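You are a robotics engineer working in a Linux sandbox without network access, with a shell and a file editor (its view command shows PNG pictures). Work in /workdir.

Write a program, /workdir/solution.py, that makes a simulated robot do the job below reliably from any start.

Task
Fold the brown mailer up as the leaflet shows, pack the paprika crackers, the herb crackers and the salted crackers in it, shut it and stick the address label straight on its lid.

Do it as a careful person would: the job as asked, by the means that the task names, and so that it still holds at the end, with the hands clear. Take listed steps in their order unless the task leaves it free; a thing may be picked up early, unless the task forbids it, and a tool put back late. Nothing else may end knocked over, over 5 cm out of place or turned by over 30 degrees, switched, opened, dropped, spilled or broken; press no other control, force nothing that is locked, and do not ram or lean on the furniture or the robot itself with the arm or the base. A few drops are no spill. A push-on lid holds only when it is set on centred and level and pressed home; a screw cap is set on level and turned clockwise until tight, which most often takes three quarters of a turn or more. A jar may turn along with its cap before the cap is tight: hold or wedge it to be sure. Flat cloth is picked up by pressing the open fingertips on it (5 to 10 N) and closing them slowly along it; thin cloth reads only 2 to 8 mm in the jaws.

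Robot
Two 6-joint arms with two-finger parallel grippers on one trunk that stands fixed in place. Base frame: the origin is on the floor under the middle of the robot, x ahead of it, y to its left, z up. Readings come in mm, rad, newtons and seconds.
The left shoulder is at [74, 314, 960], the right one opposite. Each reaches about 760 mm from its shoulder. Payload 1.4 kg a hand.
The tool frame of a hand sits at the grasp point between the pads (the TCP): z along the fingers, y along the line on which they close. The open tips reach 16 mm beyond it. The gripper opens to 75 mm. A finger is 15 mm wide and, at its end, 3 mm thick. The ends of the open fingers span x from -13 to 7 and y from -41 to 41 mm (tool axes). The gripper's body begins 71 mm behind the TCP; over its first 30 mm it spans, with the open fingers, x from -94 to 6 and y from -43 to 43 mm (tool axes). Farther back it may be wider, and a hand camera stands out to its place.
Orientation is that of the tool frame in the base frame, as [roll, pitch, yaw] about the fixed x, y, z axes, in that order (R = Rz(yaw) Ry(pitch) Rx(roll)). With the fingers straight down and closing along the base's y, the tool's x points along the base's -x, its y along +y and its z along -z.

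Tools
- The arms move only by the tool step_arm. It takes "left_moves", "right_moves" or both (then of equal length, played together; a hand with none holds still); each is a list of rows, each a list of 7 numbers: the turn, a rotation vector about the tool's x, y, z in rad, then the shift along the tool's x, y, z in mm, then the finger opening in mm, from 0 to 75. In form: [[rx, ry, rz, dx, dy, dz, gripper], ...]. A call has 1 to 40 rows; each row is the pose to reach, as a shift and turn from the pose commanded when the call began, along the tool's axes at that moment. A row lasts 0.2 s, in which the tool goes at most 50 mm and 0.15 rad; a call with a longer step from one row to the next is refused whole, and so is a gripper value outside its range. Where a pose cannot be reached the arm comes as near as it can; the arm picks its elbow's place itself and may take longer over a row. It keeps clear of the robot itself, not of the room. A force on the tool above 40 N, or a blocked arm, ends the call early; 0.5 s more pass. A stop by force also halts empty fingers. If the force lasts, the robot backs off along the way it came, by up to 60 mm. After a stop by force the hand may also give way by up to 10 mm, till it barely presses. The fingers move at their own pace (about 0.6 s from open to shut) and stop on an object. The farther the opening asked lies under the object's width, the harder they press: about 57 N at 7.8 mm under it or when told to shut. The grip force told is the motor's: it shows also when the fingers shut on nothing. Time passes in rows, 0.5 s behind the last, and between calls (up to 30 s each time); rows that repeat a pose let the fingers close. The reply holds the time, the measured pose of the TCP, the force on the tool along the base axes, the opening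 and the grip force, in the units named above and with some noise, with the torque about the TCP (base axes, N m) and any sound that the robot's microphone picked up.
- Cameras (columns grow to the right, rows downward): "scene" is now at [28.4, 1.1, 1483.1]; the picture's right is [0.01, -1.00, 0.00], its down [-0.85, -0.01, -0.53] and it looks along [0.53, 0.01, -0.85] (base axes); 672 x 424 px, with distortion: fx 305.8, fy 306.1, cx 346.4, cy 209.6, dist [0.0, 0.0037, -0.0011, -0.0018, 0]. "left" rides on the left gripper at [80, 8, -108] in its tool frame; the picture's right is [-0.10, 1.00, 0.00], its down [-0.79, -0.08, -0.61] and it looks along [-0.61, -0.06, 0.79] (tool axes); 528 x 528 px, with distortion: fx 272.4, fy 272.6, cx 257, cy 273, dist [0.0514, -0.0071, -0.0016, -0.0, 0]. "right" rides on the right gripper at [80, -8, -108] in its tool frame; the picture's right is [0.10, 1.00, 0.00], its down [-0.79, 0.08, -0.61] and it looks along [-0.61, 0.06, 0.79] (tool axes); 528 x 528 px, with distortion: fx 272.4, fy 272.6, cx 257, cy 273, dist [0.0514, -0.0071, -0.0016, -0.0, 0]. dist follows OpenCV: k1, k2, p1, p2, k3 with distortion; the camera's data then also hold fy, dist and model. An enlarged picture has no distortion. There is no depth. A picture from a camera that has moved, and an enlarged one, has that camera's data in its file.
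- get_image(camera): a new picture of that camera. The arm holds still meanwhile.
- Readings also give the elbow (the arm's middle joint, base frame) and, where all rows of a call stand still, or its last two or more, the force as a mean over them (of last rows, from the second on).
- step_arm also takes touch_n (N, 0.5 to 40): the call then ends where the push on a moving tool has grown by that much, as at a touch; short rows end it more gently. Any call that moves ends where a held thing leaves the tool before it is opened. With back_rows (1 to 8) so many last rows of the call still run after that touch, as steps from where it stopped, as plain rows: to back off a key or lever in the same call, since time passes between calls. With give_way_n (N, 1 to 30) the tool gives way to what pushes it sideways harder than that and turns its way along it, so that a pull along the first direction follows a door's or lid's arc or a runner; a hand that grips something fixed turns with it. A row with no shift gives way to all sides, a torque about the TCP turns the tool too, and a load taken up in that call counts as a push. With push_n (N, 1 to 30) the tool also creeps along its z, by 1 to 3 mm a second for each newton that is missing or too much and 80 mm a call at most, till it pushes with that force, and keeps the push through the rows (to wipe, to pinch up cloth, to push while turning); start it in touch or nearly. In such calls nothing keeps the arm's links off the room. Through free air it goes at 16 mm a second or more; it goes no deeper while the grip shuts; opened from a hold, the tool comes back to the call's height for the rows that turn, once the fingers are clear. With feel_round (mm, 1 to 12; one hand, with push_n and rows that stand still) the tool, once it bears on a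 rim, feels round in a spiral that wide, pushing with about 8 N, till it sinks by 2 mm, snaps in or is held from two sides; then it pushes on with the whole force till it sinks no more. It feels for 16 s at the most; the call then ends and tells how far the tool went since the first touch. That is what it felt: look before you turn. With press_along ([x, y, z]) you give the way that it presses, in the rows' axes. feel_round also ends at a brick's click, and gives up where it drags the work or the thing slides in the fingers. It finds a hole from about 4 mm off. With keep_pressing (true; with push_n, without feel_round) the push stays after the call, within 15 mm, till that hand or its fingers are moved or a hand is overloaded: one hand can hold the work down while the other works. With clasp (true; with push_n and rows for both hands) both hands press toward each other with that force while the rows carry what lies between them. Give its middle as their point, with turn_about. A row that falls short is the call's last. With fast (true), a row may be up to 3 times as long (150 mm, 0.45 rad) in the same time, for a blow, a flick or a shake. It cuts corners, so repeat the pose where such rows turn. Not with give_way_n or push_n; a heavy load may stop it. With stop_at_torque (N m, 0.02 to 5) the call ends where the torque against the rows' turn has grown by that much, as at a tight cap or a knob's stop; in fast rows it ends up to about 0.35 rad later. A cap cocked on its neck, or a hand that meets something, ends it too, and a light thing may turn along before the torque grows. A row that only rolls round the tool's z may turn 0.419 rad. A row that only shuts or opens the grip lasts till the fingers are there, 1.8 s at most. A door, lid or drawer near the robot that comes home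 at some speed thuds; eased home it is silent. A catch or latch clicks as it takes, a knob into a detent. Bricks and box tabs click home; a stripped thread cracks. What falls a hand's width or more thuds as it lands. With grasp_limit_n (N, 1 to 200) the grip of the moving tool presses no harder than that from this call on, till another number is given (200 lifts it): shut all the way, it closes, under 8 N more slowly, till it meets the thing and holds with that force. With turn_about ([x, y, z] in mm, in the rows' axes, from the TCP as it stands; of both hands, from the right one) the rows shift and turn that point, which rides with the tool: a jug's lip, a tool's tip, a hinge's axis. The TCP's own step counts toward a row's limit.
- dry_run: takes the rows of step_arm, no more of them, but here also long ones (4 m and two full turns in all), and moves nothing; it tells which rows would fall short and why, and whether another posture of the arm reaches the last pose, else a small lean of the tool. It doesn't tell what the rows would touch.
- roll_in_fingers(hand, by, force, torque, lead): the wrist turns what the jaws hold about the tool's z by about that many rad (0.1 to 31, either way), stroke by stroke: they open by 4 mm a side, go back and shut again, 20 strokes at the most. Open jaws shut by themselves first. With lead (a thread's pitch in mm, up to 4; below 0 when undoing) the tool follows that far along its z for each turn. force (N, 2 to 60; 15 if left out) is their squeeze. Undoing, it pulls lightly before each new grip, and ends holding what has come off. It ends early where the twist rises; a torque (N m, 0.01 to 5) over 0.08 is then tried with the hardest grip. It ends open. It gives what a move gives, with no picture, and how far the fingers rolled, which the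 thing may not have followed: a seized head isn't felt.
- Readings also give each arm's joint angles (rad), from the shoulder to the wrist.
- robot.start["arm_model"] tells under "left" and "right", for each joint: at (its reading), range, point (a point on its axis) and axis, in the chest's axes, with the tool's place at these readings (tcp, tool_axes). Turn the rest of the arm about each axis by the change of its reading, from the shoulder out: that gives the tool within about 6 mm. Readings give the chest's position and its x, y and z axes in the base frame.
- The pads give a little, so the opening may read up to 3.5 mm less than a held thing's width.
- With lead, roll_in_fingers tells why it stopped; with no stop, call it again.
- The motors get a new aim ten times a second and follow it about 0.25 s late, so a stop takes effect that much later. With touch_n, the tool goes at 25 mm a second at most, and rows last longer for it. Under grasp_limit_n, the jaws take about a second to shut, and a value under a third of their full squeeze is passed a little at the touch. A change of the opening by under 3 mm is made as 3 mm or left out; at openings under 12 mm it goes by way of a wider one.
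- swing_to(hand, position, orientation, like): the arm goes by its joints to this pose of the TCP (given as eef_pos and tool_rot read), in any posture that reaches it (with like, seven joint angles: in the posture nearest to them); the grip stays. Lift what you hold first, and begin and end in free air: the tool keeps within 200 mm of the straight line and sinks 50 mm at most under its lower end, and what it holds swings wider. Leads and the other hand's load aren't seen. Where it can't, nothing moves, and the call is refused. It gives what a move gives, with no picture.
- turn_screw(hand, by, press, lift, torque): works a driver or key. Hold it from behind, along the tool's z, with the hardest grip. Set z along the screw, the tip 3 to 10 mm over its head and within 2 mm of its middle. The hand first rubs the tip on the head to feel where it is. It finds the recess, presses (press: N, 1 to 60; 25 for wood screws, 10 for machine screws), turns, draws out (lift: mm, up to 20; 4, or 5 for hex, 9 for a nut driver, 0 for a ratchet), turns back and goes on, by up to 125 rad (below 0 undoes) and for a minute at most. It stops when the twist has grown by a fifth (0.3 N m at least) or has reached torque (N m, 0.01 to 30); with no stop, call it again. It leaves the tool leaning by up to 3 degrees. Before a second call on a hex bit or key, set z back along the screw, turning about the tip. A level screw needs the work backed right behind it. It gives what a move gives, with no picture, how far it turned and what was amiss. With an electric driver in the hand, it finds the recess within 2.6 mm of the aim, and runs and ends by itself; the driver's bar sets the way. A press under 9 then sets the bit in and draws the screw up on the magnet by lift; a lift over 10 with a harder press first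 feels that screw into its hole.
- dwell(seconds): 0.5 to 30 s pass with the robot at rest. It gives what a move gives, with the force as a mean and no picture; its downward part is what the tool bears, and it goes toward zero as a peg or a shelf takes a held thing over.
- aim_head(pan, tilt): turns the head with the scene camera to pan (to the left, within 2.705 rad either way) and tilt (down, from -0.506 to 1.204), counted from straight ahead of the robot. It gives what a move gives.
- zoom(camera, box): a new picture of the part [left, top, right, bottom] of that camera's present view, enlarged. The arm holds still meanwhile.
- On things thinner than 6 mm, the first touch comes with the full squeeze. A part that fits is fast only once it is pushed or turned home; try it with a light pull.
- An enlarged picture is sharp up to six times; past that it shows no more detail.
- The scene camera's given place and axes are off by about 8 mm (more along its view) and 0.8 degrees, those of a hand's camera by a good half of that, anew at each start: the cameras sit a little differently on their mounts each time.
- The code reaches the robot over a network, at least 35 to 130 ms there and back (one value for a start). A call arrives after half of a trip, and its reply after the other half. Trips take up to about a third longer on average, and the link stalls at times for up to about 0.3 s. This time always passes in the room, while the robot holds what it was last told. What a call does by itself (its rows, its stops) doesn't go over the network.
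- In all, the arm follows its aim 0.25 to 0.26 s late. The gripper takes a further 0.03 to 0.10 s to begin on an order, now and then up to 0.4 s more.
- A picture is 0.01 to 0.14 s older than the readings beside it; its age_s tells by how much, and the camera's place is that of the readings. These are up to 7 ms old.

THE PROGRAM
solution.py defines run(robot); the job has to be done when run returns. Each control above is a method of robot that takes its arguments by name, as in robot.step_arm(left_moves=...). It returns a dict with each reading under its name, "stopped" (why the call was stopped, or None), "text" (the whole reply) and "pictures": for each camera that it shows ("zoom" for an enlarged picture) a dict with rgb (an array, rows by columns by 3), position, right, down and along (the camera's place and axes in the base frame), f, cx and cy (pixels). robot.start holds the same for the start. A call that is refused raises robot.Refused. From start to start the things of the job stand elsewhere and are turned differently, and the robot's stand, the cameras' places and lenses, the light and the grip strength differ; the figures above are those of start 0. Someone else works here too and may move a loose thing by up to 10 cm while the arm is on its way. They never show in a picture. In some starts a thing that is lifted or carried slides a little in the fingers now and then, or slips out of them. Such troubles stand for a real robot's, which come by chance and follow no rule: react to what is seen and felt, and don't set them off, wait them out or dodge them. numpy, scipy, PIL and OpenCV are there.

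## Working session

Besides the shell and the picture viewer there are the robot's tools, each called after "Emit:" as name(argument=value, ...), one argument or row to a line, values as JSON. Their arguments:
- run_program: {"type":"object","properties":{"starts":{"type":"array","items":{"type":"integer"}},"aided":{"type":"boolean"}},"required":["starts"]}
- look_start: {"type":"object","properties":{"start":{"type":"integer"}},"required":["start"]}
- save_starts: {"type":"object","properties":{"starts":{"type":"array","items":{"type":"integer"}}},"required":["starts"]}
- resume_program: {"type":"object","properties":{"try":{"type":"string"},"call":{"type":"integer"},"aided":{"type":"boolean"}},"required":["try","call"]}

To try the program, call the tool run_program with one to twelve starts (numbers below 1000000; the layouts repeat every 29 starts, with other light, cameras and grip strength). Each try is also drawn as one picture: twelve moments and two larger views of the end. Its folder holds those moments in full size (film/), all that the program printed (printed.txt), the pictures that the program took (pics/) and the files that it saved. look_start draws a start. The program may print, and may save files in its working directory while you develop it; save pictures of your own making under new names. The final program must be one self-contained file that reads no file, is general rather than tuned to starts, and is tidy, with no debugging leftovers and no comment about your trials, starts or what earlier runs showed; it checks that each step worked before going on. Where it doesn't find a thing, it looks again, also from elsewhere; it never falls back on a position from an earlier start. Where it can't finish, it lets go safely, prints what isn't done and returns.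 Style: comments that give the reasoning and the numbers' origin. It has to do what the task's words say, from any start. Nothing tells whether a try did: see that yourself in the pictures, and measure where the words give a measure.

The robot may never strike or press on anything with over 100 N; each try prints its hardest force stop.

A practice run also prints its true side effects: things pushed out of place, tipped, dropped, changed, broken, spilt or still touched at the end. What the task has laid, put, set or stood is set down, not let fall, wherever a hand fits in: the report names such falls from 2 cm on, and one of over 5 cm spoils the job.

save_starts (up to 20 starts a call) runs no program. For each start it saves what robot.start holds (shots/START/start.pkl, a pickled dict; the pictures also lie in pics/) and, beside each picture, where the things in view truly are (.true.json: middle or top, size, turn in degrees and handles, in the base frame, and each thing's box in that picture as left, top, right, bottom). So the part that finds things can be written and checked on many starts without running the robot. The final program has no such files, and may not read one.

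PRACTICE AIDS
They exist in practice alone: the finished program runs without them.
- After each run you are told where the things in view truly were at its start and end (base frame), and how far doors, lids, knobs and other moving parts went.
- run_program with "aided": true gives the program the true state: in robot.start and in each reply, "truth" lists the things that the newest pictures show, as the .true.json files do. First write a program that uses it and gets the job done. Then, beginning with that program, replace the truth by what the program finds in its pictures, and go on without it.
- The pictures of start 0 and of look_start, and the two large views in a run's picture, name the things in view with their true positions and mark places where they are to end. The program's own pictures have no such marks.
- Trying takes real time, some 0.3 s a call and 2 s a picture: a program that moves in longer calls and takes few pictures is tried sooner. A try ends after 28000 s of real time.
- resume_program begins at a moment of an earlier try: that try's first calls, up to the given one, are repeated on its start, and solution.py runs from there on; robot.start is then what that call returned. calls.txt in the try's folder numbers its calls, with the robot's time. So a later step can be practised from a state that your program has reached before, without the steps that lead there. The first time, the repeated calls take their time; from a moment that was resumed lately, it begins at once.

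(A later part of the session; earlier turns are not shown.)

```bash
cd /workdir; cat m/j_track.py; cat q10.py; cat ed.py; cat fake.py
```

```text
# ------------------------------------------------------------------ following the mailer

# A state of the mailer is its place (x, y, turn) followed by the angles of its panels.
ORDER = list(PANELS)
PARENT = [ORDER.index(panel.parent or 'base') for panel in PANELS.values()]
OUTLINES = [np.pad(panel.outline, ((0, 0), (0, 1))) for panel in PANELS.values()]
PANEL_MAP = np.full((600, 600), -1, np.int8)  # which panel lies at each millimetre of the blank, counted from -300
for index, outline in enumerate(OUTLINES):
    cv2.fillPoly(PANEL_MAP, [np.round(outline[:, 1::-1] + 300).astype(np.int32)], index)
# From, to and step of the angles at which panels are sought; a step moves their far end by some 5 mm.
FOLDS = {'base': (0, 50, 1.5), 'front': (0, 106, 4), 'back': (0, 95, 1.5), 'lid': (-10, 93, 2), 'tuck': (-10, 116, 4),
         'ear': (0, 111, 4), 'outer': (0, 95, 3), 'top': (0, 95, 5), 'inner': (0, 111, 5), 'wing': (-15, 176, 5)}


def panel_at(points):
    cells = np.clip(points + 300.5, 0, 599).astype(np.int16)
    return PANEL_MAP[cells[..., 0], cells[..., 1]]


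def make_rims():
    """Points on the panels' edges: the point, its outward normal, its panel, and whether it lies on a crease."""
    rims = []
    for index, panel in enumerate(PANELS.values()):
        for P, out in zip(*edge_points(panel.outline, 6)):
            beyond = panel_at(P + 1.5 * out)
            if index and (beyond <= index or PARENT[beyond] != index):  # a crease belongs to the outer panel
                rims.append((P, out, index, beyond == PARENT[index]))
    return [np.array(column) for column in zip(*rims)]


EDGE, EDGE_NORMAL, EDGE_PANEL, ON_CREASE = make_rims()


def hanging_on(index):
    """A panel and all that turn with it."""
    found = [index]
    for k in range(index + 1, len(ORDER)):
        found += [k] * (PARENT[k] in found)
    return found


class Sight:
    """A picture of the scene camera's, and how well states of the mailer fit it."""

    def __init__(self, view, hands):
        self.view, self.table_z = view, hands.table_z
        logs = view.logs()
        # The table is the brightest thing; the card's red exceeds its blue by 0.65 more than the table's does.
        brown, weakest = logs[..., 0] - logs[..., 2], logs.min(-1)
        card = np.clip((brown - np.median(brown[weakest > np.percentile(weakest, 80)]) - 0.36) / 0.2, -1, 1)
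        # Nothing is known where an arm may hide the card, or where the shelf under the table has its colour.
        arms = np.zeros(card.shape, np.uint8)
        for hand, arm in hands.arms.items():
            balls = arm.balls(hands.true_joints(hand), hands.width(hand))
            depths = (balls - view.P) @ view.R[:, 2]
            for pixel, radius in zip(view.project(balls), (RADII + 22) * view.focal[0] / depths):
                cv2.circle(arms, tuple(np.clip(pixel, -9999, 9999).astype(int).tolist()), int(radius), 1, -1)
        hidden = cv2.morphologyEx(arms * (card < 0), cv2.MORPH_OPEN, np.ones((4, 4)))
        hidden = cv2.dilate(hidden, np.ones((7, 7)))
        floor = np.array(rectangle(hands.edge_x - 150, hands.edge_x - 5, -700, 700))
        below = cv2.fillPoly(np.zeros_like(arms), [view.project(np.c_[floor, [self.table_z] * 4]).astype(np.int32)], 1)
        self.card = np.where(hidden | below, np.nan, card).astype(np.float32)
        self.coarse = cv2.resize(np.nan_to_num(self.card), None, fx=0.25, fy=0.25, interpolation=cv2.INTER_AREA)
        # The squared slopes of the brightness tell how much of an edge there is in any direction.
        dy, dx = np.gradient(logs.mean(-1))
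        self.slopes = cv2.GaussianBlur(np.dstack([dx * dx, 2 * dx * dy, dy * dy]), (0, 0), 1.0)
        self.slopes[np.isnan(self.card)] = np.nan

    def poses(self, states):
        """Turn and shift of each panel in the room, for each of the states."""
        poses = folded(dict(zip(ORDER, states.T[3:]))).values()
        turn = rot(Z, states[:, 2])[:, None]
        origin = np.c_[states[:, :2], np.full(len(states), self.table_z)][:, None]
        return turn @ np.stack([R for R, _ in poses], 1), origin + apply(turn, np.stack([t for _, t in poses], 1))

    def edges(self, states, chosen):
        """Of the chosen edge points: pixel, normal, how far the card's thickness reaches, length (all in pixels),
        and what lies just beyond them: nothing (0), more card (1), or card in front (2)."""
        R, t = self.poses(states)
        Re, view = R[:, EDGE_PANEL[chosen]], self.view
        P = apply(Re, EDGE[chosen]) + t[:, EDGE_PANEL[chosen]]
        pixels, outward = view.project(P), apply(Re, EDGE_NORMAL[chosen])
        along = view.project(P + np.cross(Re[..., 2], outward)) - pixels
        out = unit(along[..., ::-1] * [-1, 1] + 1e-9)
        out *= np.sign(((view.project(P + outward) - pixels) * out).sum(-1) + 1e-9)[..., None]
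        scale = view.focal[0] / ((P - view.P) @ view.R[:, 2])
        thick = CARD / 2 * np.where(ON_CREASE[chosen], scale, np.abs(((view.project(P + Re[..., 2]) - pixels) * out).sum(-1)))
        # Follow the line of sight that passes 2.5 mm outside the edge, in each panel's own frame.
        ray = (P + 2.5 * out @ view.R[:, :2].T - view.P).astype(np.float32)[:, None] @ R.astype(np.float32)
        eye = ((view.P - t)[..., None, :] @ R).astype(np.float32)
        share = -eye[..., 2] / (ray[..., 2] + 1e-6)
        met = panel_at(eye[..., :2] + share[..., None] * ray[..., :2]) == np.arange(len(ORDER))[:, None]
        nearest = np.where(met, share, 9).min(1)
        return pixels, out, thick, 6 * norm(along), (nearest < 9) + 1 * (nearest < 0.9965)

    def evidence(self, pixels, out, thick, beyond, width):
        """From 0 to 1: an outline shows as the end of the card's colour, an edge over more card as any sharp line."""
        inside, outside = (sample(self.card, pixels + (thick + k)[..., None] * out) for k in (-width, width))
        squares = np.stack([out[..., 0] ** 2, out[..., 0] * out[..., 1], out[..., 1] ** 2], -1)
        sharp = np.sqrt(np.abs((sample(self.slopes, pixels) * squares).sum(-1)))
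        return np.select([beyond == 0, beyond == 1], [(inside - outside) / 2, sharp / (sharp + 0.05)], np.nan)

    def silhouettes(self, states):
        R, t = self.poses(states)
        corners = [np.round(self.view.project(outline @ transposed(R[:, k]) + t[:, k, None]) * 4 - 6).astype(np.int32)
                   for k, outline in enumerate(OUTLINES)]
        masks = np.zeros((len(states),) + self.coarse.shape, np.uint8)
        for k, mask in enumerate(masks):
            for outline in corners:
                cv2.fillPoly(mask, [outline[k]], 1, shift=4)
        return masks

    def scores(self, states, panels=None):
        """Card-coloured area that the states cover, plus the length of these panels' edges that show.
        If all panels count, edges that fall on one line share what that line is worth."""
        chosen = slice(None) if panels is None else np.isin(EDGE_PANEL, panels)
        pixels, out, thick, length, beyond = self.edges(states, chosen)
        shown = self.evidence(pixels, out, thick, beyond, 3) - np.where(ON_CREASE[chosen], 0.25, 0.4)
        if panels is None:
            apart = pixels[:, None] - pixels[:, :, None]
            across = np.abs((apart * out[:, :, None]).sum(-1))
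            same = (across < 5) & (norm(apart) ** 2 - across ** 2 < length[:, None] ** 2 / 4) & (shown > 0)[:, None]
            shown /= np.maximum(1, (same & (np.abs(out @ transposed(out)) > 0.9)).sum(-1) * (shown > 0))
        return (self.silhouettes(states) * self.coarse).sum((1, 2)) * 0.6 + np.nansum(shown * length, 1)

    def scan(self, state, name, belief, trust):
        """Try one panel at all its angles; to leave the believed one, it has to score more by `trust`."""
        index = ORDER.index(name)
        angles = np.r_[state[3 + index], np.arange(*FOLDS[name.split()[-1]])]
        states = np.tile(state, (len(angles), 1))
        states[:, 3 + index] = angles
        doubt = trust * np.minimum(1, np.abs(angles - belief) / 25)
        rough = self.scores(states, hanging_on(index)) - doubt
        peaks = (rough >= np.roll(rough, 1)) & (rough >= np.roll(rough, -1)) & (rough > rough[0] - 80)
        best = [0] + [k for k in np.argsort(-rough) if peaks[k] and abs(angles[k] - angles[0]) > 3][:3]
        return states[best[np.argmax(self.scores(states[best]) - doubt[best])]] if best[1:] else state

    def fit(self, belief, trust):
        """`trust` tells for the panels that can move how much their believed angle counts."""
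        tried = [self.refine(belief, trust, (20, 12, 6, 3))]
        # Scans at a wrong place mislead, so the second round begins at the believed angles again.
        for afresh in (False, True, False):
            state = before = np.r_[tried[-1][:3], belief[3:]] if afresh else tried[-1]
            for name in trust:
                state = self.scan(state, name, belief[3 + ORDER.index(name)], trust[name])
            if not afresh and (state == before).all():
                break
            tried.append(self.refine(state, trust, (12, 6, 3)))
        doubt = np.minimum(1, np.abs(tried - belief)[:, 3:] / 25) @ [trust.get(name, 0) for name in ORDER]
        return tried[np.argmax(self.scores(np.array(tried)) - doubt)]

    def refine(self, state, loose, reaches):
        """Pull the visible edges onto those found near them; the `loose` panels may be some degrees off."""
        start, spread = state, np.r_[8, 8, 4, [6 if name in loose else 1 for name in ORDER]]
        for reach in reaches:
            pixels, out, thick, length, beyond = (value[0] for value in self.edges(state[None], slice(None)))
            steps = np.arange(-reach - 1, reach + 1.01, 0.5)
            seen = self.evidence(pixels[:, None] + steps[:, None] * out[:, None], out[:, None], thick[:, None],
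                                 beyond[:, None], 1.5)
            best = np.argmax(np.nan_to_num(seen) * np.exp(-0.5 * (steps / reach / 1.5) ** 2), 1)
            peak = seen[np.arange(len(seen)), best]
            found = (peak > np.where(ON_CREASE, 0.3, 0.4)) & (np.abs(steps[best]) <= reach)
            near = np.maximum(0, np.nan_to_num(seen - 0.8 * peak[:, None])) * (np.abs(steps - steps[best, None]) <= 3)
            target = (pixels + out * ((near @ steps) / (near.sum(1) + 1e-9))[:, None])[found]
            weight = np.where(beyond == 0, 1, np.where(ON_CREASE, 0.3, 0.6))[found]

            def misses(x):
                R, t = self.poses(state + x)
                there = self.view.project(apply(R[:, EDGE_PANEL[found]], EDGE[found]) + t[:, EDGE_PANEL[found]])
                return np.c_[((there - target) * out[found]).sum(-1) * weight, 5 * (state + x - start) / spread]
            state = state + newton_step(misses, len(state), reach / 3, len(state))[0]
        return state

    def share_seen(self, state):
        """How much of the outline that is in view lies on the card's edge."""
        pixels, out, thick, length, beyond = self.edges(state[None], slice(None))
        seen = self.evidence(pixels, out, thick, beyond, 3)
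        counted = (beyond == 0) & np.isfinite(seen)
        return length[counted & (seen > 0.4)].sum() / (length[counted].sum() + 30)

    def search(self, state, name, angles):
        """From far off: for each of these angles of one panel, the state at the place that fits best."""
        height, width = self.coarse.shape
        image = np.pad(self.coarse, ((height // 2,) * 2, (width // 2,) * 2))
        P, view, found = np.r_[state[:2], self.table_z + 20], self.view, []
        for angle in angles:
            states = state + np.arange(-48, 49, 4)[:, None] * (np.arange(len(state)) == 2)
            states[:, 3 + ORDER.index(name)] = angle
            peaks = [cv2.minMaxLoc(cv2.matchTemplate(image, mask.astype(np.float32), cv2.TM_CCORR))
                     for mask in self.silhouettes(states)]
            best = np.argmax([peak[1] for peak in peaks])
            pixel = view.project(P) + 4 * np.subtract(peaks[best][3], (width // 2, height // 2))
            ray = view.R @ np.r_[(pixel - view.middle) / view.focal, 1]
            found.append(np.r_[(view.P + ray * (P[2] - view.P[2]) / ray[2])[:2], states[best, 2:]])
        return np.array(found)


exec(open('ld.py').read())
LAB=[(492,-350,-90),(424,-404,-94),(420,-218,-96),(426,-414,-91),(426,-313,-87),(442,-450,-90),(455,-264,-96),(401,-464,-95),(392,-450,-90),(443,-384,-73),(378,-371,-82),(411,-412,-89),(386,-326,-77),(481,-458,-88),(422,-237,-91),(392,-350,-90),(380,-355,-87),(408,-315,-92),(425,-366,-86),(412,-481,-75),(376,-406,-99),(469,-372,-86),(492,-400,-90),(405,-407,-100),(445,-369,-86),(434,-369,-89),(404,-306,-102),(370,-480,-72)]
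a=Arm(-1)
def lg(m,ax,t,s): return at(m-BITE*ax[:,0],ax@rot(Y,t)@rot(Z,s)@frame(X,-Z),0)
for k,(x,y,w) in enumerate(LAB):
    o=[]
    for s in (0,-15,-30):
        for t in (20,30,40,50,60):
            g=lg(np.array([x,y,815.]),rot(Z,w+90),t,s)
            P=np.array([drawn_back(g,45).P,g.P,g.P+[-5,0,30],g.P+[-5,0,90]]); q,room=a.solve(P,g.R); i=room.argmin(); m=np.minimum(q[i]-LOWEST,HIGHEST-q[i])
            o.append('%5.2f/%d%d'%(room.min(),m.argmin(),i))
        o.append('|')
    print('%2d'%k,x,y,w,*o)
print()
for pl in ((420,-30,5),(400,20,6),(440,-15,5),(365,-39,-5),(437,39,12)):
    o=[]
    for s in (0,-15,-30):
        g=lg(LABEL_SPOT,np.eye(3),30,s); A=rot(Z,pl[2]); P=np.array([g.P+[5,0,75],g.P,g.P+[-42,-20,55]])@A.T+[*pl[:2],740]; q,room=a.solve(P,A@g.R); o.append(room.round(2))
    print(pl,*[list(x) for x in o])
def sub(f,a,b):
    s=open(f).read(); assert s.count(a)==1,(f,a,s.count(a)); open(f,'w').write(s.replace(a,b))
def between(f,a,b,new):
    s=open(f).read(); i=s.index(a); j=s.index(b,i) if b else len(s); open(f,'w').write(s[:i]+new+s[j:])
A,B,C,V,E,F,G,H,I,J,K,D=['m/'+n+'.py' for n in 'a_geom b_mailer c_motion d_vision e_calib f_plan g_walls h_sides i_pack j_track k_job x_dev'.split()]
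exec(open('ld.py').read())
import json,traceback
EDGE=dict(zip(range(15),[335,285,335,285,285,285,335,285,235,335,235,285,285,335,335]))
LAB=[(492,-350,-90),(424,-404,-94),(420,-218,-96),(426,-414,-91),(426,-313,-87),(442,-450,-90),(455,-264,-96),(401,-464,-95),(392,-450,-90),(443,-384,-73),(378,-371,-82),(411,-412,-89),(386,-326,-77),(481,-458,-88),(422,-237,-91)]
BL=[(451,-2,13),(408,-48,-3),(477,116,8),(434,-57,4),(426,41,-11),(450,-120,0),(477,101,15),(409,-101,22),(393,-52,4),(451,20,-8),(350,-6,4),(387,-7,13),(426,37,7),(455,-81,-6),(468,118,5)]
class R0:
    Refused=KeyError
    def __init__(s,k): s.start=pickle.load(open(f'shots/{k}/start.pkl','rb'))
_cheap=cheapest
class Fake(Job):
    def setup(s,k):
        T=json.load(open(glob.glob(f'shots/{k}/pics/*scene*.true.json')[0])); T=T if isinstance(T,list) else T.get('things',T)
        s.bx={t['name'].split()[0]:np.array([*t['centre'][:2],744,t['yaw']]) for t in T if 'crackers' in t['name']}
        s.place=np.array(BL[k],float); s.edge_x=EDGE[k]; s.lab=np.array(LAB[k])+[0,0,90.]; s.eyes=True; s.t=0; s.out=[]; s.mm=0; s.progress=1
        d=s.bx['salted']-s.bx['paprika']; s.things['tray']=Block(np.r_[s.bx['herb'][:2],751],rot(Z,np.degrees(np.arctan2(d[1],d[0]))),TRAY/2); s.locate_feeder(s.lab)
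        s.things['leaflet']=Block(np.array([(s.card()@s.axes.T+s.origin)[:,0].max()+145,s.place[1],890]),np.eye(3),np.array([100,240,150]))
        for h,a in s.arms.items(): a.rest_at(park_joints(a.side),75)
        s.lead=choose_lead(s)
    def look(s,*d): s.t+=.7
    def expect_grip(s,*a): s.heard+='click'
    def expect_at(s,*a): pass
    def stays_put(s): return True
    def label_in_jaws(s,h): return np.zeros(3)
    def width(s,h): return 9
    def overview(s): pass
    def locate_tray(s): pass
    def check_packed(s): pass
    def find_label_on_lid(s): s.ll=getattr(s,'ll',0)+1; return s.place if s.ll>1 else None
    def find_box(s,n): return s.bx[n]
    def find_box_below(s,n,b): return b
    def find_label(s): return s.lab
    def label_ahead(s,*a): return True
    def slits_show(s): return True
    def carry(s,*a): super().carry(*a); s.out.append('->(%d,%d,%d)'%tuple(s.place))
    def joints_for(s,h,w):
        try: q=super().joints_for(h,w)
        except Trouble: s.note('REACH',0); return s.arms[h].row.q
        e=np.degrees(norm(log_rot(s.arms[h].pose(q)[1]@(s.axes@w.R).T)))
        if e>3: s.note('limit',-e)
        return q
    def note(s,what,v):
        f=[x.name for x in traceback.extract_stack() if x.filename[-10:] in('g_walls.py','h_sides.py','/i_pack.py') and x.name not in('take','let_go','bring','bring_and','<lambda>','bear','work')]
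        k=what+'@'+(f[-1] if f else '?'); s.worst[k]=min(s.worst.get(k,99),v)
    def send(s,rows,opt):
        s.heard+='click'; n=len(next(iter(rows.values()))); s.t+=.2*n+.6; B={}
        for h,a in s.arms.items():
            r=rows.get(h,[a.row]*n); B[h]=a.balls(np.array([x.q for x in r]),[x.opening for x in r]); a.row=r[-1]
            if h in rows:
                for k,bl in dict(s.things,trunk=TRUNK).items():
                    g=(block_gap(B[h],bl)-RADII).min()
                    if g<(15 if k=='trunk' else 4) and not (k=='tray' and len(s.rolled)==2) : s.note(k,g)
                g=(np.where(NEAR_TIP,99,block_gap(B[h],Block(np.array([s.edge_x+400,0,700]),np.eye(3),np.array([400,900,40]))))-RADII).min()
                if g<3: s.note('table',g)
        g=arms_gap(B['left'],B['right']).min()
        if g<3: s.note('arms',g)
        for h,r in rows.items():
            g=(block_gap(arm_balls(SIDE[h],np.array([x.command for x in r]),[x.opening for x in r]),TRUNK)-RADII).min()
            if g<14: s.note('GUARD',g)
        s.reply=dict(s.reply,stopped=None); return n
_pull=pull_closer
def pull_closer(job,box): _pull(job,box); box[0]-=np.clip(box[0]-535,40,130)-14; job.out.append('PULL')
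def cheapest(job,r,p):
    x=_cheap(job,r,p); job.cost=x[1]; return x
_bp=best_place
def best_place(job,work,places=None):
    x=_bp(job,work,places)
    if x[1]>60 or os.environ.get("ALL"):
        r=Rehearsal(job); work(r); pl=x[0]; A=rot(Z,pl[2]); O=np.r_[pl[:2],740]; o=[]; BB={}
        for h in SIDE:
            idx=[i for i,m in enumerate(r.moments) if h in m]; W=[r.moments[i][h] for i in idx]
            if not W: continue
            q,room=job.arms[h].solve(O+np.array([w.P for w in W])@A.T,A@np.array([w.R for w in W])); i=room.argmin(); m=np.minimum(q[i]-LOWEST,HIGHEST-q[i])
            if room[i]<.2: o.append('%s:j%s=%.2f@%d/%d'%(h[0],m.argmin() if m.min()<=room[i]+1e-6 else 'E',room[i],idx[i],len(r.moments)))
            B=job.arms[h].balls(q,[w.opening for w in W]); BB[h]=dict(zip(idx,B))
            for k,bl in dict(job.things,trunk=TRUNK).items():
                g=(block_gap(B,bl)-RADII).min(1)
                if g.min()<14: o.append('%s:%s=%d@%d'%(h[0],k,g.min(),idx[g.argmin()]))
        if len(BB)==2:
            g={i:arms_gap(BB['left'][i],BB['right'][i]) for i in BB['left'] if i in BB['right']}
            if g and min(g.values())<5: o.append('arms=%d@%d'%(min(g.values()),min(g,key=g.get)))
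        for ang in (job.angles,r.angles):
          for k,bl in job.things.items():
            g=block_gap(card_points(ang)@A.T+O,bl).min()
            if g<10: o.append('card:%s=%d'%(k,g))
        job.out.append('[%d %s]'%(x[1],' '.join(dict.fromkeys(o))))
    return x
for k in (range(15) if len(sys.argv)<2 else map(int,sys.argv[1:])):
    j=Fake(R0(k)); j.setup(k); print('== layout',k,BL[k],'edge',EDGE[k],'label',LAB[k]); c0=time.process_time()
    for it in range(int(os.environ.get("N",22))):
        if j.progress>=len(j.steps()): break
        name,work,_=j.steps()[j.progress]; j.worst={}; j.out=[]; t=j.t; c=time.process_time(); work(j); j.progress+=bool(j.steps()[j.progress][2])
        if j.out or j.worst: print('  %-12s %3ds+%2d'%(' '.join(w[:5] for w in name.split() if w!='the')[:16],j.t-t,time.process_time()-c),*j.out,*['%s=%d'%x for x in j.worst.items()])
    print('  total %d s + cpu %d'%(j.t,time.process_time()-c0))
```

```bash
cd /workdir; cat seg.sh; ls -d */089* 089* 2>/dev/null | head -3; bash seg.sh 089_start21 "===== roll side wall 2" 130 | cut -c1-230
```

```text
# seg.sh folder from-pattern [lines]
awk -v p="$2" -v n=${3:-30} 'index($0,p)&&!f{f=1} f&&c++<n' runs/$1/log.txt | cut -c1-230
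runs/089_start15
runs/089_start16
runs/089_start17
===== roll side wall 2 over call 192 t 397 wall 1055 [433.3  47.3  -9.6]
193 LOOK _run_code/roll_side 1.4s sh0.89  moved [ 1.3  2.2 -0.7] err [ 1.1 -1.4 -0.2] ro 32>25(34) B 88>88(74)
194 401s approach/move x8 L(-33,95,82) e(-2,1,-2) F(-1,0,1) w40.0   
195 404s take_side/take x7 L(-8,95,28) e(-1,1,-1) F(-1,0,1) w8.6 F=86  
196 406s roll_side/let_go x8 R(55,-135,173) e(2,-1,-1) F(-2,0,-1) w40.2 B=88 rw=8  
197 409s roll_side/move x13 R(59,-431,332) e(0,0,1) F(1,1,1) w40.2 off(-1,0,-1) tilt 0  
198 412s roll_second/bear x6 L(-8,95,28) e(-2,1,-3) F(0,0,12) w8.6   
199 LOOK roll_side/roll_second 1.9s sh0.86  moved [-0.   0.  -0.5] err [ 1.1 -0.4  0.4] ro 25>24(34)
200 418s push_wing_back/move x9 R(15,-130,122) e(-1,1,-3) F(1,-1,0) w0.0   
201 421s roll_over/push_wing_back x13 R(25,-132,122) e(0,-1,0) F(0,0,0) w0.0 rw=-2  
202 424s stand_flap_up/move x5 R(-5,-224,75) e(-1,-1,-2) F(-1,-1,2) w0.0   
203 425s roll_over/stand_flap_up x4 R(-5,-196,30) e(-2,-1,-2) F(0,-1,0) w0.0 ro=26  
204 428s roll_over/stand_flap_up x9 R(-5,-121,87) e(-1,-2,-5) F(-1,-1,1) w55.6 rfe=89 ro=89  
205 430s roll_over/fold_top x10 R(-5,-79,50) e(-2,-9,-4) F(-1,-3,2) w55.6 rt=98 ri=11 rbe=90  
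206 433s roll_over/fold_inner_down x11 R(-5,-90,16) e(1,2,2) F(1,0,3) w23.2 rt=91 ri=70  
207 435s roll_over/seat x9 R(-5,-94,17) e(3,0,3) F(0,1,-2) w8.6 rt=69 ri=110 off(-2,2,0) tilt 0  
208 438s roll_over/seat x9 R(-5,-94,10) e(-2,0,3) F(-1,0,20) w8.6   
209 440s roll_over/seat x7 R(-5,-94,20) e(2,1,1) F(0,0,-1) w14.6 ri=106  
210 442s roll_over/seat x9 R(-5,-94,17) e(2,0,3) F(0,1,-1) w8.9 ri=110  
211 445s roll_over/seat x10 R(-5,-94,10) e(-4,0,1) F(-1,-1,22) w8.9 rt=73 ri=106  
212 447s roll_over/seat x7 R(-5,-94,20) e(1,-2,-1) F(0,0,-1) w14.9   
213 449s roll_over/seat x9 R(-5,-94,17) e(0,-1,2) F(0,0,0) w8.9   
214 452s roll_over/seat x10 R(-5,-94,10) e(-5,-1,0) F(-1,-1,21) w8.9 rt=76 ri=103  
215 454s roll_over/seat x7 R(-5,-94,20) e(0,-1,-1) F(0,0,0) w15.1   
216 457s roll_over/seat x9 R(-5,-94,85) e(0,-2,-1) F(0,0,-1) w36.2   
TROUBLE roll side wall 2 over the tabs of the right side do not click
218 458s recover/back_off x1 R(-5,-94,85) e(0,-2,-1) F(1,0,-1) w36.2   
219 459s recover/back_off x3 R(-5,-94,85) e(0,-2,0) F(1,-1,-1) w60.2   
220 460s recover/back_off x4 R(-40,-94,146) e(-1,-2,-2) F(0,0,0) w60.2   
221 463s recover/move x10 R(62,-431,332) e(1,-1,0) F(0,0,0) w60.2   
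222 464s recover/back_off x2 L(-9,95,28) e(0,1,-1) F(-1,0,0) w8.6   
223 465s recover/back_off x3 L(-9,95,28) e(3,1,0) F(-1,0,0) w32.7   
224 467s recover/back_off x4 L(-38,95,91) e(-1,1,0) F(0,0,0) w32.7   
225 469s recover/move x8 L(-100,324,340) e(-1,2,1) F(1,1,-2) w32.7   
226 LOOK _run_code/recover 4.0s sh0.96  moved [0.6 1.1 0.2] err [ 1.8 -0.3  0.6] rfe 75>84(89) F 87>87(87) ro 50>88(89) rt 38>90(77) ri 63>85(102) lfe 90>90(89) rbe 79>96(89) B 88>88(87) lo 89>89(89) lt 89>89(91) li 89>89(87) lbe 
===== roll side wall 2 over call 226 t 469 wall 1291 [435.2  50.6 -10.5]
227 LOOK _run_code/roll_side 0.7s sh0.95  moved [ 0. -0.  0.] err [ 1.8 -0.4  0.6] rfe 84>84(89) rt 90>90(77) ri 85>85(102) rbe 96>96(89)
228 476s approach/move x8 L(-33,95,82) e(-1,-2,-1) F(0,0,0) w39.7 off(-2,0,-1) tilt 0  
229 STAYS approach/stays_put True [ 0.2 -0.  -0. ] 0.95
230 479s take_side/take x8 L(-8,95,28) e(0,1,0) F(-1,-1,0) w8.6   
231 482s roll_second/bear x6 L(-8,95,28) e(-1,0,-2) F(-2,1,10) w8.6   
232 LOOK roll_side/roll_second 0.7s sh0.95  moved [-0.1 -0.5 -0.3] err [ 1.7 -0.8  0.4] rfe 84>85(89) rt 90>90(77) ri 85>85(102) rbe 96>96(89)
233 486s push_wing_back/move x9 R(15,-130,122) e(2,1,-1) F(-1,-1,1) w0.0   
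234 489s roll_over/push_wing_back x13 R(25,-132,122) e(-1,-1,-1) F(1,0,0) w0.0   
235 490s curl_flap_up/move x2 R(-27,-156,89) e(-3,0,-1) F(2,1,0) w61.8   
236 493s roll_over/curl_flap_up x15 R(-5,-74,50) e(-6,-1,-6) F(-1,-1,1) w52.9 ri=100  
237 496s roll_over/fold_inner_down x11 R(-5,-90,16) e(-7,-6,-9) F(0,2,0) w24.0   
238 499s roll_over/seat x9 R(-5,-94,17) e(-6,-3,-6) F(1,1,0) w8.9   
239 501s roll_over/seat x9 R(-5,-94,10) e(-11,-2,-8) F(-1,0,16) w8.9   
240 503s roll_over/seat x7 R(-5,-94,20) e(-4,0,-1) F(-1,0,-1) w15.1   
241 505s roll_over/seat x9 R(-5,-94,17) e(-3,-2,1) F(-1,-1,-1) w8.9 rt=79  
242 508s roll_over/seat x10 R(-5,-94,10) e(-8,-1,0) F(-2,0,22) w8.9  heard: click, click 
243 511s roll_over/seat x12 R(-5,-94,85) e(-1,0,-1) F(1,2,-1) w35.9   
244 514s roll_over/press_top x8 R(-10,-93,80) e(-2,-1,-1) F(1,1,0) w0.0   
245 518s roll_over/press_top x21 R(-10,-93,68) e(-2,0,0) F(0,0,-1) w0.0 rt=92 ri=86  
246 523s roll_over/press_top x18 R(-10,-90,68) e(-2,1,-1) F(-1,-1,0) w0.0   
247 524s roll_over/press_top x2 R(-10,-90,98) e(-2,0,-1) F(0,-1,0) w0.0   
===== pack cracker box 1 call 247 t 524 wall 1450 [435.1  50.1 -10.8]
carry left [435.1  50.1 -10.8] -> [440.   40.1 -10. ]
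248 526s carry/carry x4 L(-8,95,28) e(-1,1,0) F(-1,0,1) w8.6 off(-3,3,0) tilt 0  
249 528s release/let_go x7 L(-38,95,91) e(-2,-1,-2) F(-1,0,0) w39.7   
250 530s release/move x8 L(-102,334,340) e(-2,1,0) F(-1,-1,-2) w39.7 F=89  
251 534s park/move x10 R(49,-423,332) e(0,-2,2) F(1,0,0) w0.0   
252 LOOK _run_code/pack_one 0.3s sh0.97  moved [-1.1  1.7  0.2] err [ 1.5 -1.1  0.3] 
254 BOX paprika False [192.4 318.    4.   90.8] err [-12.4   0.4   1. ]
255 BOX herb False [117.6 321.3   4.   83.8] err [-11.6   0.4   1. ]
256 BOX salted False [ 42.8 325.4   4.   89.8] err [-11.6   1.1   1. ]
257 537s pick_box/move x9 L(43,330,66) e(1,-1,-2) F(-1,0,0) w61.8 off(-2,1,0) tilt 0  
259 539s pack_one/pick_box x5 L(43,330,11) e(0,0,-1) F(1,1,1) w61.8   
260 541s pack_one/pick_box x2 L(43,330,11) e(-2,-1,-3) F(-1,0,0) w41.3   
261 542s pack_one/pick_box x3 L(43,330,71) e(-2,-2,-2) F(-2,1,-1) w41.3 salte(41,322,73|89,1)  
262 548s approach/move x18 L(-16,0,110) e(-3,-1,-2) F(-2,1,0) w41.3 salte(-21,0,113|0,0)  
263 STAYS approach/stays_put True [-0.2 -0.1  0.1] 0.94
264 550s pack_one/set_in x5 L(9,0,25) e(-2,1,-1) F(-1,0,0) w41.3 salte(4,0,30|0,0)  
265 551s pack_one/set_in x4 L(9,0,10) e(-3,2,-4) F(0,-1,1) w41.3 salte(2,0,12|0,0)  
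266 554s pack_one/set_in x12 L(-31,0,105) e(0,-1,0) F(1,0,0) w47.2   
267 557s park/move x10 L(-100,333,340) e(1,0,1) F(0,-1,-1) w47.2   
268 LOOK pack_one/check_packed 0.4s sh0.97  moved [-0.2  0.  -0. ] err [ 1.3 -1.1  0.3] 
269 BOX salted True [1.5 1.7 2.8 1.8] err [-12.6  -0.7   2. ]
===== pack cracker box 2 call 269 t 557 wall 1537 [438.7  41.8  -9.8]
270 LOOK _run_code/pack_one 0.3s sh0.96  moved [-0.  -0.1 -0. ] err [ 1.3 -1.2  0.3] 
272 BOX paprika False [192.3 318.2   4.   89.9] err [-12.3   0.4   0. ]
273 BOX herb False [117.3 321.5   4.   82.9] err [-11.7   0.4   0. ]
274 561s pull_closer/move x9 L(137,317,57) e(-1,-1,-1) F(-2,-1,1) w32.4   
275 563s pick_box/pull_closer x7 L(152,317,12) e(0,0,2) F(0,1,0) w32.4   
276 566s pick_box/pull_closer x14 L(90,326,72) e(-2,0,-2) F(0,0,0) w32.4 herb(50,326,13|82,0)  
===== pack cracker box 2 call 276 t 566 wall 1563 [438.7  41.8  -9.9]
277 568s park/move x8 L(-100,333,340) e(0,-1,3) F(0,-1,-2) w32.4   
278 LOOK _run_code/pack_one 0.3s sh0.96  moved [-0.2 -0.   0. ] err [ 1.1 -1.2  0.3] 
280 BOX paprika False [192.5 318.3   4.   90.8] err [-12.4   0.4   1. ]
281 BOX herb False [ 49.7 329.2   4.   81.8] err [-12.3   0.6   0. ]
282 572s pick_box/move x8 L(50,334,66) e(0,1,-3) F(-2,0,-1) w62.4   
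284 573s pack_one/pick_box x5 L(50,334,11) e(-1,-1,-1) F(0,0,0) w62.4   
285 576s pack_one/pick_box x2 L(50,334,11) e(-1,-1,-3) F(0,0,2) w41.3   
286 577s pack_one/pick_box x3 L(50,334,71) e(-1,-1,-3) F(0,1,-1) w41.3 herb(50,326,73|82,0)  
287 582s approach/move x17 L(-16,-48,112) e(-1,-1,-2) F(-2,2,1) w41.3 herb(-18,-49,115|-1,7)  
288 STAYS approach/stays_put True [ 0.4  0.1 -0. ] 0.90
289 584s pack_one/set_in x5 L(9,-48,27) e(-3,0,-3) F(0,0,0) w41.3 herb(3,-49,30|-1,7)  
290 586s pack_one/set_in x5 L(9,-48,12) e(-3,0,-3) F(-1,-1,2) w41.3 herb(2,-48,15|-1,7)  
291 589s pack_one/set_in x12 L(-31,-48,107) e(0,0,-1) F(2,-1,-1) w47.2 off(0,4,-1) tilt 0 herb(3,-50,12|0,0) salte(1,1,12|0,0)  
292 592s park/move x11 L(-100,333,340) e(1,2,1) F(0,0,0) w47.2   
293 LOOK pack_one/check_packed 0.4s sh0.96  moved [ 1.2  3.6 -0.4] err [ 0.3 -0.6  0.9] 
294 BOX salted True [ 1.7  2.3  2.8 -1.7] err [-12.2  -0.7  -1. ]
295 BOX herb True [  2.5 -49.3   2.8   1.3] err [-12.6  -0.6   2. ]
===== pack cracker box 3 call 295 t 592 wall 1636 [439.7  45.3 -10.3]
296 LOOK _run_code/pack_one 0.3s sh0.96  moved [-0.1 -0.1  0. ] err [ 0.2 -0.7  0.9] 
298 BOX paprika False [189.9 315.9   4.   90.2] err [-11.4   0.4   0. ]
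299 596s pull_closer/move x10 L(210,316,57) e(1,-2,-4) F(-3,-2,0) w31.3 off(0,1,-1) tilt 0  
300 598s pick_box/pull_closer x7 L(225,316,12) e(0,0,3) F(-3,0,3) w31.3   
301 602s pick_box/pull_closer x18 L(107,316,72) e(0,0,-3) F(0,1,-1) w31.3 papri(68,312,13|-90,0)  
===== pack cracker box 3 call 301 t 602 wall 1655 [439.6  45.2 -10.2]
302 604s park/move x8 L(-102,329,340) e(2,2,2) F(-1,0,-1) w31.3   
303 LOOK _run_code/pack_one 0.4s sh0.96  moved [-0.2  0.1  0. ] err [ 0.  -0.7  0.9] 
305 BOX paprika False [ 73.2 314.4   4.   89.2] err [-11.8   0.7   0. ]
306 608s pick_box/move x9 L(73,319,66) e(0,-3,-2) F(-3,1,0) w62.4   
308 610s pack_one/pick_box x5 L(73,320,11) e(0,-1,-1) F(0,-1,1) w62.4   
309 612s pack_one/pick_box x2 L(73,320,11) e(0,-1,-2) F(0,-1,2) w41.6   
310 614s pack_one/pick_box x4 L(73,320,71) e(-2,-2,-4) F(0,0,0) w41.3 papri(68,312,69|-90,1)  
311 619s approach/move x18 L(-16,48,112) e(-2,-2,-1) F(-1,1,1) w41.3 papri(-20,46,114|0,7)  
312 STAYS approach/stays_put True [ 0.2 -0.1  0.1] 0.95
313 621s pack_one/set_in x5 L(9,48,27) e(-3,0,-3) F(-1,0,1) w41.3 papri(3,46,28|1,7)  
314 622s pack_one/set_in x5 L(9,48,12) e(-2,2,-2) F(0,1,3) w41.3 papri(4,50,15|1,7)  
315 625s pack_one/set_in x12 L(-31,39,107) e(-2,2,-1) F(0,0,-1) w47.5 papri(5,45,12|0,0) salte(2,-8,12|-1,0)  
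316 628s park/move x9 L(-102,329,340) e(-1,2,1) F(0,0,0) w47.5   
317 LOOK pack_one/check_packed 0.4s sh0.96  moved [ 0.3 -1.3  0. ] err [ 0.3 -0.9 -0.1] 
318 BOX salted True [ 1.5 -8.   2.8 -0.8] err [-13.2  -1.1   0. ]
319 BOX herb True [  2.8 -48.8   2.8  -2.8] err [-12.2   0.5  -2. ]
320 BOX paprika True [ 4.7 46.4  2.8  0.2] err [-12.4  -1.1   0. ]
===== fold the lid's flaps call 320 t 628 wall 1717 [439.7  44.  -10.2]
321 630s _run_code/prepare_lid x1 L(-103,330,340) e(-1,1,1) F(-1,0,-1) w30.5   
```

```bash
cd /workdir; bash seg.sh 089_start22 "===== roll side wall 1" 75 | cut -c1-200 | sed -n '12,75p'; for k in 15 16 17 18 19 20 23 24 25 26; do echo == $k; grep -E "seat x" runs/089_start$k/log.txt | grep -E "rt=|lt=|click|ri=|li=" | cut -c1-150 | sed 's/roll_over\/seat//' ; done
```

```text
174 349s roll_over/stand_flap_up x9 R(-5,-121,87) e(1,-3,0) F(1,-2,0) w55.9 rfe=89 ro=89 rbe=89  
175 353s roll_over/fold_top_and_front x15 R(-56,-82,71) e(3,-2,2) F(0,-2,0) w70.8 F=68 rt=16 ri=12  
176 354s roll_over/fold_top_and_front x5 R(-32,-78,67) e(-9,1,-7) F(-4,-3,3) w62.0 F=81 rt=43  
177 357s roll_over/fold_top_and_front x10 R(-32,-66,51) e(-8,-7,-5) F(-3,-1,2) w52.1 F=86 rt=97 off(-1,-2,0) tilt 0  
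178 361s roll_over/fold_top_and_front x14 R(-5,-82,50) e(-9,-4,-8) F(-1,0,3) w58.1 rt=95 ri=17  
179 363s roll_over/fold_inner_down x11 R(-5,-90,16) e(-1,0,-3) F(0,-2,2) w21.3 F=83 rt=82 ri=83  
180 366s roll_over/seat x9 R(-5,-94,17) e(-2,-2,-3) F(0,0,-2) w8.8 rt=68 ri=111  
181 368s roll_over/seat x9 R(-5,-94,10) e(-5,-2,0) F(-2,-1,22) w8.8 rt=71 ri=108  
182 370s roll_over/seat x7 R(-5,-94,20) e(0,-2,-2) F(0,-1,0) w15.0   
183 373s roll_over/seat x9 R(-5,-94,17) e(0,-3,1) F(-1,-1,1) w8.8 rt=67 ri=112  
184 375s roll_over/seat x10 R(-5,-94,10) e(-6,-4,2) F(-3,-1,24) w8.8 rt=72 ri=108  
185 377s roll_over/seat x7 R(-5,-94,20) e(0,-2,-1) F(1,0,-1) w15.0   
186 380s roll_over/seat x9 R(-5,-94,17) e(0,-3,2) F(0,-1,0) w8.8   
187 382s roll_over/seat x10 R(-5,-94,10) e(-6,-5,3) F(-4,0,25) w9.0 rt=78 ri=102  
188 384s roll_over/seat x7 R(-5,-94,20) e(0,-3,-1) F(0,0,0) w15.0   
189 387s roll_over/seat x9 R(-5,-94,85) e(-1,-3,1) F(1,0,-1) w35.9   
TROUBLE roll side wall 1 over the tabs of the right side do not click
191 388s recover/back_off x1 R(-5,-94,85) e(-1,-3,1) F(0,0,0) w35.9   
192 390s recover/back_off x3 R(-5,-94,85) e(-1,-3,1) F(0,0,0) w59.8   
193 391s recover/back_off x4 R(-40,-94,146) e(0,-1,0) F(1,0,0) w59.8 lo=30  
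194 393s recover/move x8 R(-140,-362,342) e(-4,0,3) F(0,0,-2) w59.8 B=86  
195 394s recover/back_off x2 L(50,72,121) e(2,2,-2) F(-1,1,0) w2.2 L=1 off(-11,-5,0) tilt 0  
196 396s recover/back_off x3 L(50,72,121) e(1,2,-1) F(0,-1,0) w26.2 lw=7  
197 397s recover/back_off x4 L(53,126,166) e(3,2,-2) F(-1,1,-1) w26.2   
198 400s recover/move x13 L(40,399,340) e(-1,0,2) F(0,0,-2) w26.2   
199 LOOK _run_code/recover 4.8s sh0.94  moved [-8.9 -7.3  0.5] err [ 0.6  0.9 -0.6] li 3>3(1) lt 2>3(1) lfe 74>74(75) F 74>82(83) lo 33>28(30) rfe 74>73(89) lbe 76>76(77) ro 50>90(89) rt 38>84(78) ri 
===== roll side wall 1 over call 199 t 400 wall 1080 [444.7 -13.3  14.7]
200 LOOK hold_front/take_front 1.8s sh0.98  moved [-0.   0.2 -0. ] err [ 0.6  1.2 -0.6] F 82>82(83) rfe 73>81(89) rt 84>84(78) ri 94>94(101) rbe 77>78(89)
201 411s approach/move x14 L(-67,70,74) e(-3,1,-3) F(-1,2,1) w44.2 off(-1,-1,1) tilt 0  
202 STAYS approach/stays_put True [-0.4  0.   0.1] 0.94
203 414s take_front/take x7 L(-61,45,31) e(0,0,-1) F(-1,1,1) w2.2 B=83  
204 415s hold_front/take_front x1 L(-59,45,31) e(1,-1,1) F(-1,1,0) w2.2   
carry left [444.7 -13.1  14.7] -> [440.  -13.1 -15. ]
205 420s carry/carry x12 L(-59,45,31) e(0,1,0) F(-1,1,0) w2.2 off(1,-1,0) tilt 0  
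206 421s roll_first/bear x6 L(-59,45,31) e(-1,2,-2) F(-1,1,9) w2.2   
207 LOOK roll_side/roll_first 1.3s sh0.94  moved [ 2.2 -0.   0.4] err [1.1 1.2 0.2] rfe 81>83(89) rt 84>84(78) ri 94>94(101) B 86>84(83) rbe 78>82(89)
208 426s pull_lid_upright/move x13 R(73,-141,178) e(-1,-1,-1) F(0,-1,1) w70.0 off(-1,-1,0) tilt 0  
209 429s roll_first/pull_lid_upright x11 R(81,-72,119) e(-4,3,-2) F(1,0,1) w2.2 L=-5  
210 431s roll_first/pull_lid_upright x7 R(50,-72,121) e(9,2,-5) F(2,2,7) w2.2 L=3  
211 433s roll_first/let_go x7 L(-64,70,74) e(-1,0,2) F(-1,0,-1) w30.4   
212 438s push_wing_back/move x15 L(15,130,122) e(-2,0,0) F(0,0,0) w0.0   
213 441s roll_over/push_wing_back x13 L(25,132,122) e(-2,0,1) F(-1,0,0) w0.0 lw=-1  
214 444s stand_flap_up/move x5 L(-5,224,75) e(-2,-1,0) F(1,0,1) w0.0 B=86  
215 445s roll_over/stand_flap_up x4 L(-5,196,30) e(0,1,4) F(1,-1,0) w0.0   
216 448s roll_over/stand_flap_up x9 L(-5,121,87) e(0,2,0) F(1,1,1) w55.9 lfe=89 lo=89 lbe=89  
217 451s roll_over/fold_top_and_front x15 L(-56,82,71) e(1,3,2) F(1,2,0) w70.8 li=11 lt=14 off(-3,-2,0) tilt 0  
218 453s roll_over/fold_top_and_front x5 L(-32,78,67) e(-6,0,-3) F(-3,2,2) w62.0 lt=34 F=87  
219 456s roll_over/fold_top_and_front x10 L(-32,66,51) e(-6,7,-3) F(-2,1,3) w53.0 lt=98 F=91  
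220 459s roll_over/fold_top_and_front x14 L(-5,82,50) e(-10,3,-8) F(-2,0,3) w58.1 li=15  
221 462s roll_over/fold_inner_down x11 L(-7,87,13) e(0,0,0) F(0,0,-1) w22.7 li=79 lt=86  STOP stopped in row 11 (left hand): the held thing left the tool; the commanded pose is now the
222 463s roll_over/fold_inner_down x2 L(-5,90,16) e(-3,-2,-3) F(1,-1,0) w22.7 R(50,-72,121) e(6,0,-5) F(3,2,8) w2.2   
223 466s roll_over/seat x9 L(-5,94,17) e(-3,0,-3) F(1,-1,-2) w8.8 li=108 lt=71  
224 468s roll_over/seat x9 L(-5,94,10) e(-7,0,1) F(-2,1,21) w8.8 li=104 lt=75  
225 470s roll_over/seat x7 L(-5,94,20) e(-1,1,-2) F(0,0,-1) w15.0   
226 472s roll_over/seat x9 L(-5,94,17) e(-2,-1,0) F(1,0,0) w9.0   
227 475s roll_over/seat x10 L(-5,94,10) e(-9,2,1) F(-5,1,26) w9.0 li=100 lt=80 heard: click, click 
228 478s roll_over/seat x12 L(-5,94,85) e(-1,-1,1) F(0,1,0) w36.1   
229 481s roll_over/press_top x8 L(-10,93,80) e(-1,0,-2) F(-2,0,0) w0.0   
230 486s roll_over/press_top x21 L(-10,94,68) e(-2,0,-2) F(1,0,-1) w0.0 li=85 lt=93 L=0  
231 490s roll_over/press_top x18 L(-10,91,68) e(-1,-1,-1) F(0,0,-1) w0.0   
232 491s roll_over/press_top x2 L(-10,91,98) e(-1,-2,0) F(0,0,-1) w0.0   
===== roll side wall 2 over call 232 t 491 wall 1370 [442.2 -13.1 -14.6]
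233 LOOK _run_code/roll_side 0.9s sh0.89  moved [-3.5 -1.8 -0.6] err [ 1.6  0.4 -0.4] li 90>89(85) rfe 83>83(89) rt 84>85(78) ri 94>95(101) rbe 82>84(89)
234 495s approach/move x8 L(-33,95,82) e(4,0,1) F(-1,1,0) w40.0   
== 15
182 388s  x9 R(-5,-94,17) e(-1,-1,-1) F(1,0,-1) w8.9 F=82 rt=70 ri=109  
183 390s  x9 R(-5,-94,10) e(-5,-1,-1) F(-1,0,19) w9.2 rt=80 ri=100 heard: click, click 
207 448s  x9 L(-5,94,17) e(0,-1,-1) F(0,-1,-1) w8.9 li=110 lt=69  
208 451s  x9 L(-5,94,10) e(-3,2,2) F(-1,0,19) w9.2 li=99 lt=80 heard: click, click 
== 16
189 422s  x9 L(-5,94,17) e(-1,3,-1) F(0,0,-1) w9.0 li=110 lt=69  
190 425s  x9 L(-5,94,10) e(-5,3,-1) F(-2,2,19) w9.3 li=100 lt=79 heard: click, click 
209 474s  x9 R(-5,-94,17) e(3,-1,2) F(0,0,-1) w9.0 rt=71 ri=108  
210 477s  x9 R(-5,-94,10) e(-1,0,1) F(0,0,19) w9.3 rt=80 ri=99 heard: click, click 
== 17
180 377s  x9 L(-5,94,17) e(-4,2,-4) F(0,0,-2) w8.7 li=111 lt=68  
181 380s  x9 L(-5,94,10) e(-7,3,-1) F(-2,0,20) w8.9 li=107 lt=72  
184 387s  x10 L(-5,94,10) e(-6,2,3) F(-3,0,24) w8.9 li=99 lt=80 heard: click, click 
205 442s  x9 R(-5,-94,17) e(2,3,1) F(0,2,-1) w8.9 ri=108 rt=71  
206 445s  x9 R(-5,-94,10) e(0,2,5) F(-1,0,20) w8.9 ri=103 rt=76  
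209 452s  x10 R(-5,-94,10) e(-3,-1,5) F(0,-2,24) w8.9 ri=99 rt=81 heard: click, click 
== 18
180 372s  x9 L(-5,94,17) e(-2,1,-2) F(1,0,-1) w8.9 lt=69 li=110  
181 374s  x9 L(-5,94,10) e(-6,3,-5) F(0,-1,17) w9.2 lt=80 li=100 heard: click, click 
201 428s  x9 R(-5,-94,17) e(2,-1,2) F(1,1,-1) w8.9 rt=69 ri=110  
202 430s  x9 R(-5,-94,10) e(-1,-2,1) F(0,-1,17) w9.2 rt=80 ri=99 heard: click, click 
== 19
185 385s  x9 R(-5,-94,17) e(-2,-2,-1) F(0,-1,-1) w8.9 ri=110 rt=69  
186 388s  x9 R(-5,-94,10) e(-4,-3,-1) F(-2,-1,20) w9.1 ri=101 rt=79  
187 390s  x7 R(-5,-94,20) e(1,-1,1) F(0,0,0) w14.9  heard: click, click 
189 395s  x10 R(-5,-94,10) e(-4,-3,-5) F(1,-1,18) w9.1 ri=98 rt=81  
209 450s  x9 L(-5,94,17) e(2,1,0) F(0,0,0) w9.1 li=110 lt=69  
210 452s  x9 L(-5,94,10) e(-2,1,0) F(-1,0,17) w9.1 li=99 lt=81 heard: click, click 
== 20
189 392s  x9 L(-5,94,17) e(0,2,2) F(0,0,-1) w8.8 F=82 lt=69 li=111  
190 395s  x9 L(-5,94,10) e(-4,2,4) F(-4,0,22) w9.0 lt=75 li=104  
193 402s  x10 L(-5,94,10) e(-7,3,1) F(-3,0,24) w9.2 F=85 lt=80 li=100 heard: click, click 
213 450s  x9 R(-5,-94,17) e(2,1,0) F(1,0,-2) w8.8 rt=71 ri=109 off(-2,3,1) tilt 0  
214 452s  x9 R(-5,-94,10) e(-1,0,1) F(-1,0,21) w9.0 rt=80 ri=99 heard: click, click 
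== 23
180 374s  x9 R(-5,-94,17) e(-1,-2,0) F(0,-1,-1) w9.0 F=82 ri=110 rt=69  
181 377s  x9 R(-5,-94,10) e(-5,-3,-2) F(-2,0,18) w9.3 ri=100 rt=79 heard: click, click 
202 432s  x9 L(-5,94,17) e(1,-2,1) F(1,-2,0) w9.0 li=109 lt=70  
203 434s  x9 L(-5,94,10) e(-2,0,-1) F(0,0,18) w9.3 li=99 lt=80 heard: click, click 
== 24
180 365s  x9 R(-5,-94,17) e(-3,-1,-2) F(-1,1,-2) w8.8 F=82 rt=69 ri=110  
182 369s  x7 R(-5,-94,20) e(-2,-1,-3) F(0,0,-1) w14.8 ri=107  
183 371s  x9 R(-5,-94,17) e(-2,-1,0) F(1,1,0) w8.8 rt=72  
184 374s  x10 R(-5,-94,10) e(-6,-2,1) F(-2,-1,24) w9.0 rt=79 ri=101  
186 378s  x9 R(-5,-94,17) e(0,-2,2) F(0,0,-1) w9.0  heard: click, click 
207 435s  x9 L(-5,94,17) e(1,0,0) F(0,-1,-1) w8.8 li=109 lt=70  
208 438s  x9 L(-5,94,10) e(-1,3,5) F(-1,3,22) w9.0 li=102 lt=78  
211 444s  x10 L(-5,94,10) e(-2,6,5) F(-2,1,27) w9.0  heard: click, click 
212 448s  x12 L(-5,94,85) e(0,1,0) F(0,0,-1) w36.0 li=99  
== 25
181 368s  x9 R(-5,-94,17) e(0,-2,2) F(1,-1,0) w9.0 ri=110 rt=69 F=82  
182 370s  x9 R(-5,-94,10) e(-3,-2,2) F(-1,0,19) w9.0 ri=102 rt=77  
185 377s  x10 R(-5,-94,10) e(-7,-1,1) F(-2,0,23) w9.2 ri=99 rt=80 F=85 heard: click, click 
207 432s  x9 L(-5,94,17) e(3,0,3) F(1,-1,-1) w9.0 li=108 lt=71  
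208 435s  x9 L(-5,94,10) e(-1,0,4) F(-1,1,20) w9.0 li=99 lt=80 heard: click, click 
== 26
188 389s  x9 L(-5,94,17) e(-1,3,-2) F(0,1,-1) w9.0 li=109 lt=70 F=82  
189 392s  x9 L(-5,94,10) e(-5,3,-1) F(-1,1,18) w9.0 li=102 lt=77  
192 398s  x10 L(-5,94,10) e(-3,4,2) F(-3,1,23) w9.4 F=85 heard: click, click 
193 402s  x12 L(-5,94,85) e(2,1,0) F(0,0,0) w36.0 li=98  
217 466s  x9 R(-5,-94,17) e(2,0,5) F(0,0,0) w9.0 ri=110 rt=69 off(-3,3,0) tilt 0  
218 468s  x9 R(-5,-94,10) e(-2,0,5) F(-1,-1,19) w9.0 ri=99 rt=81 heard: click, click 
```

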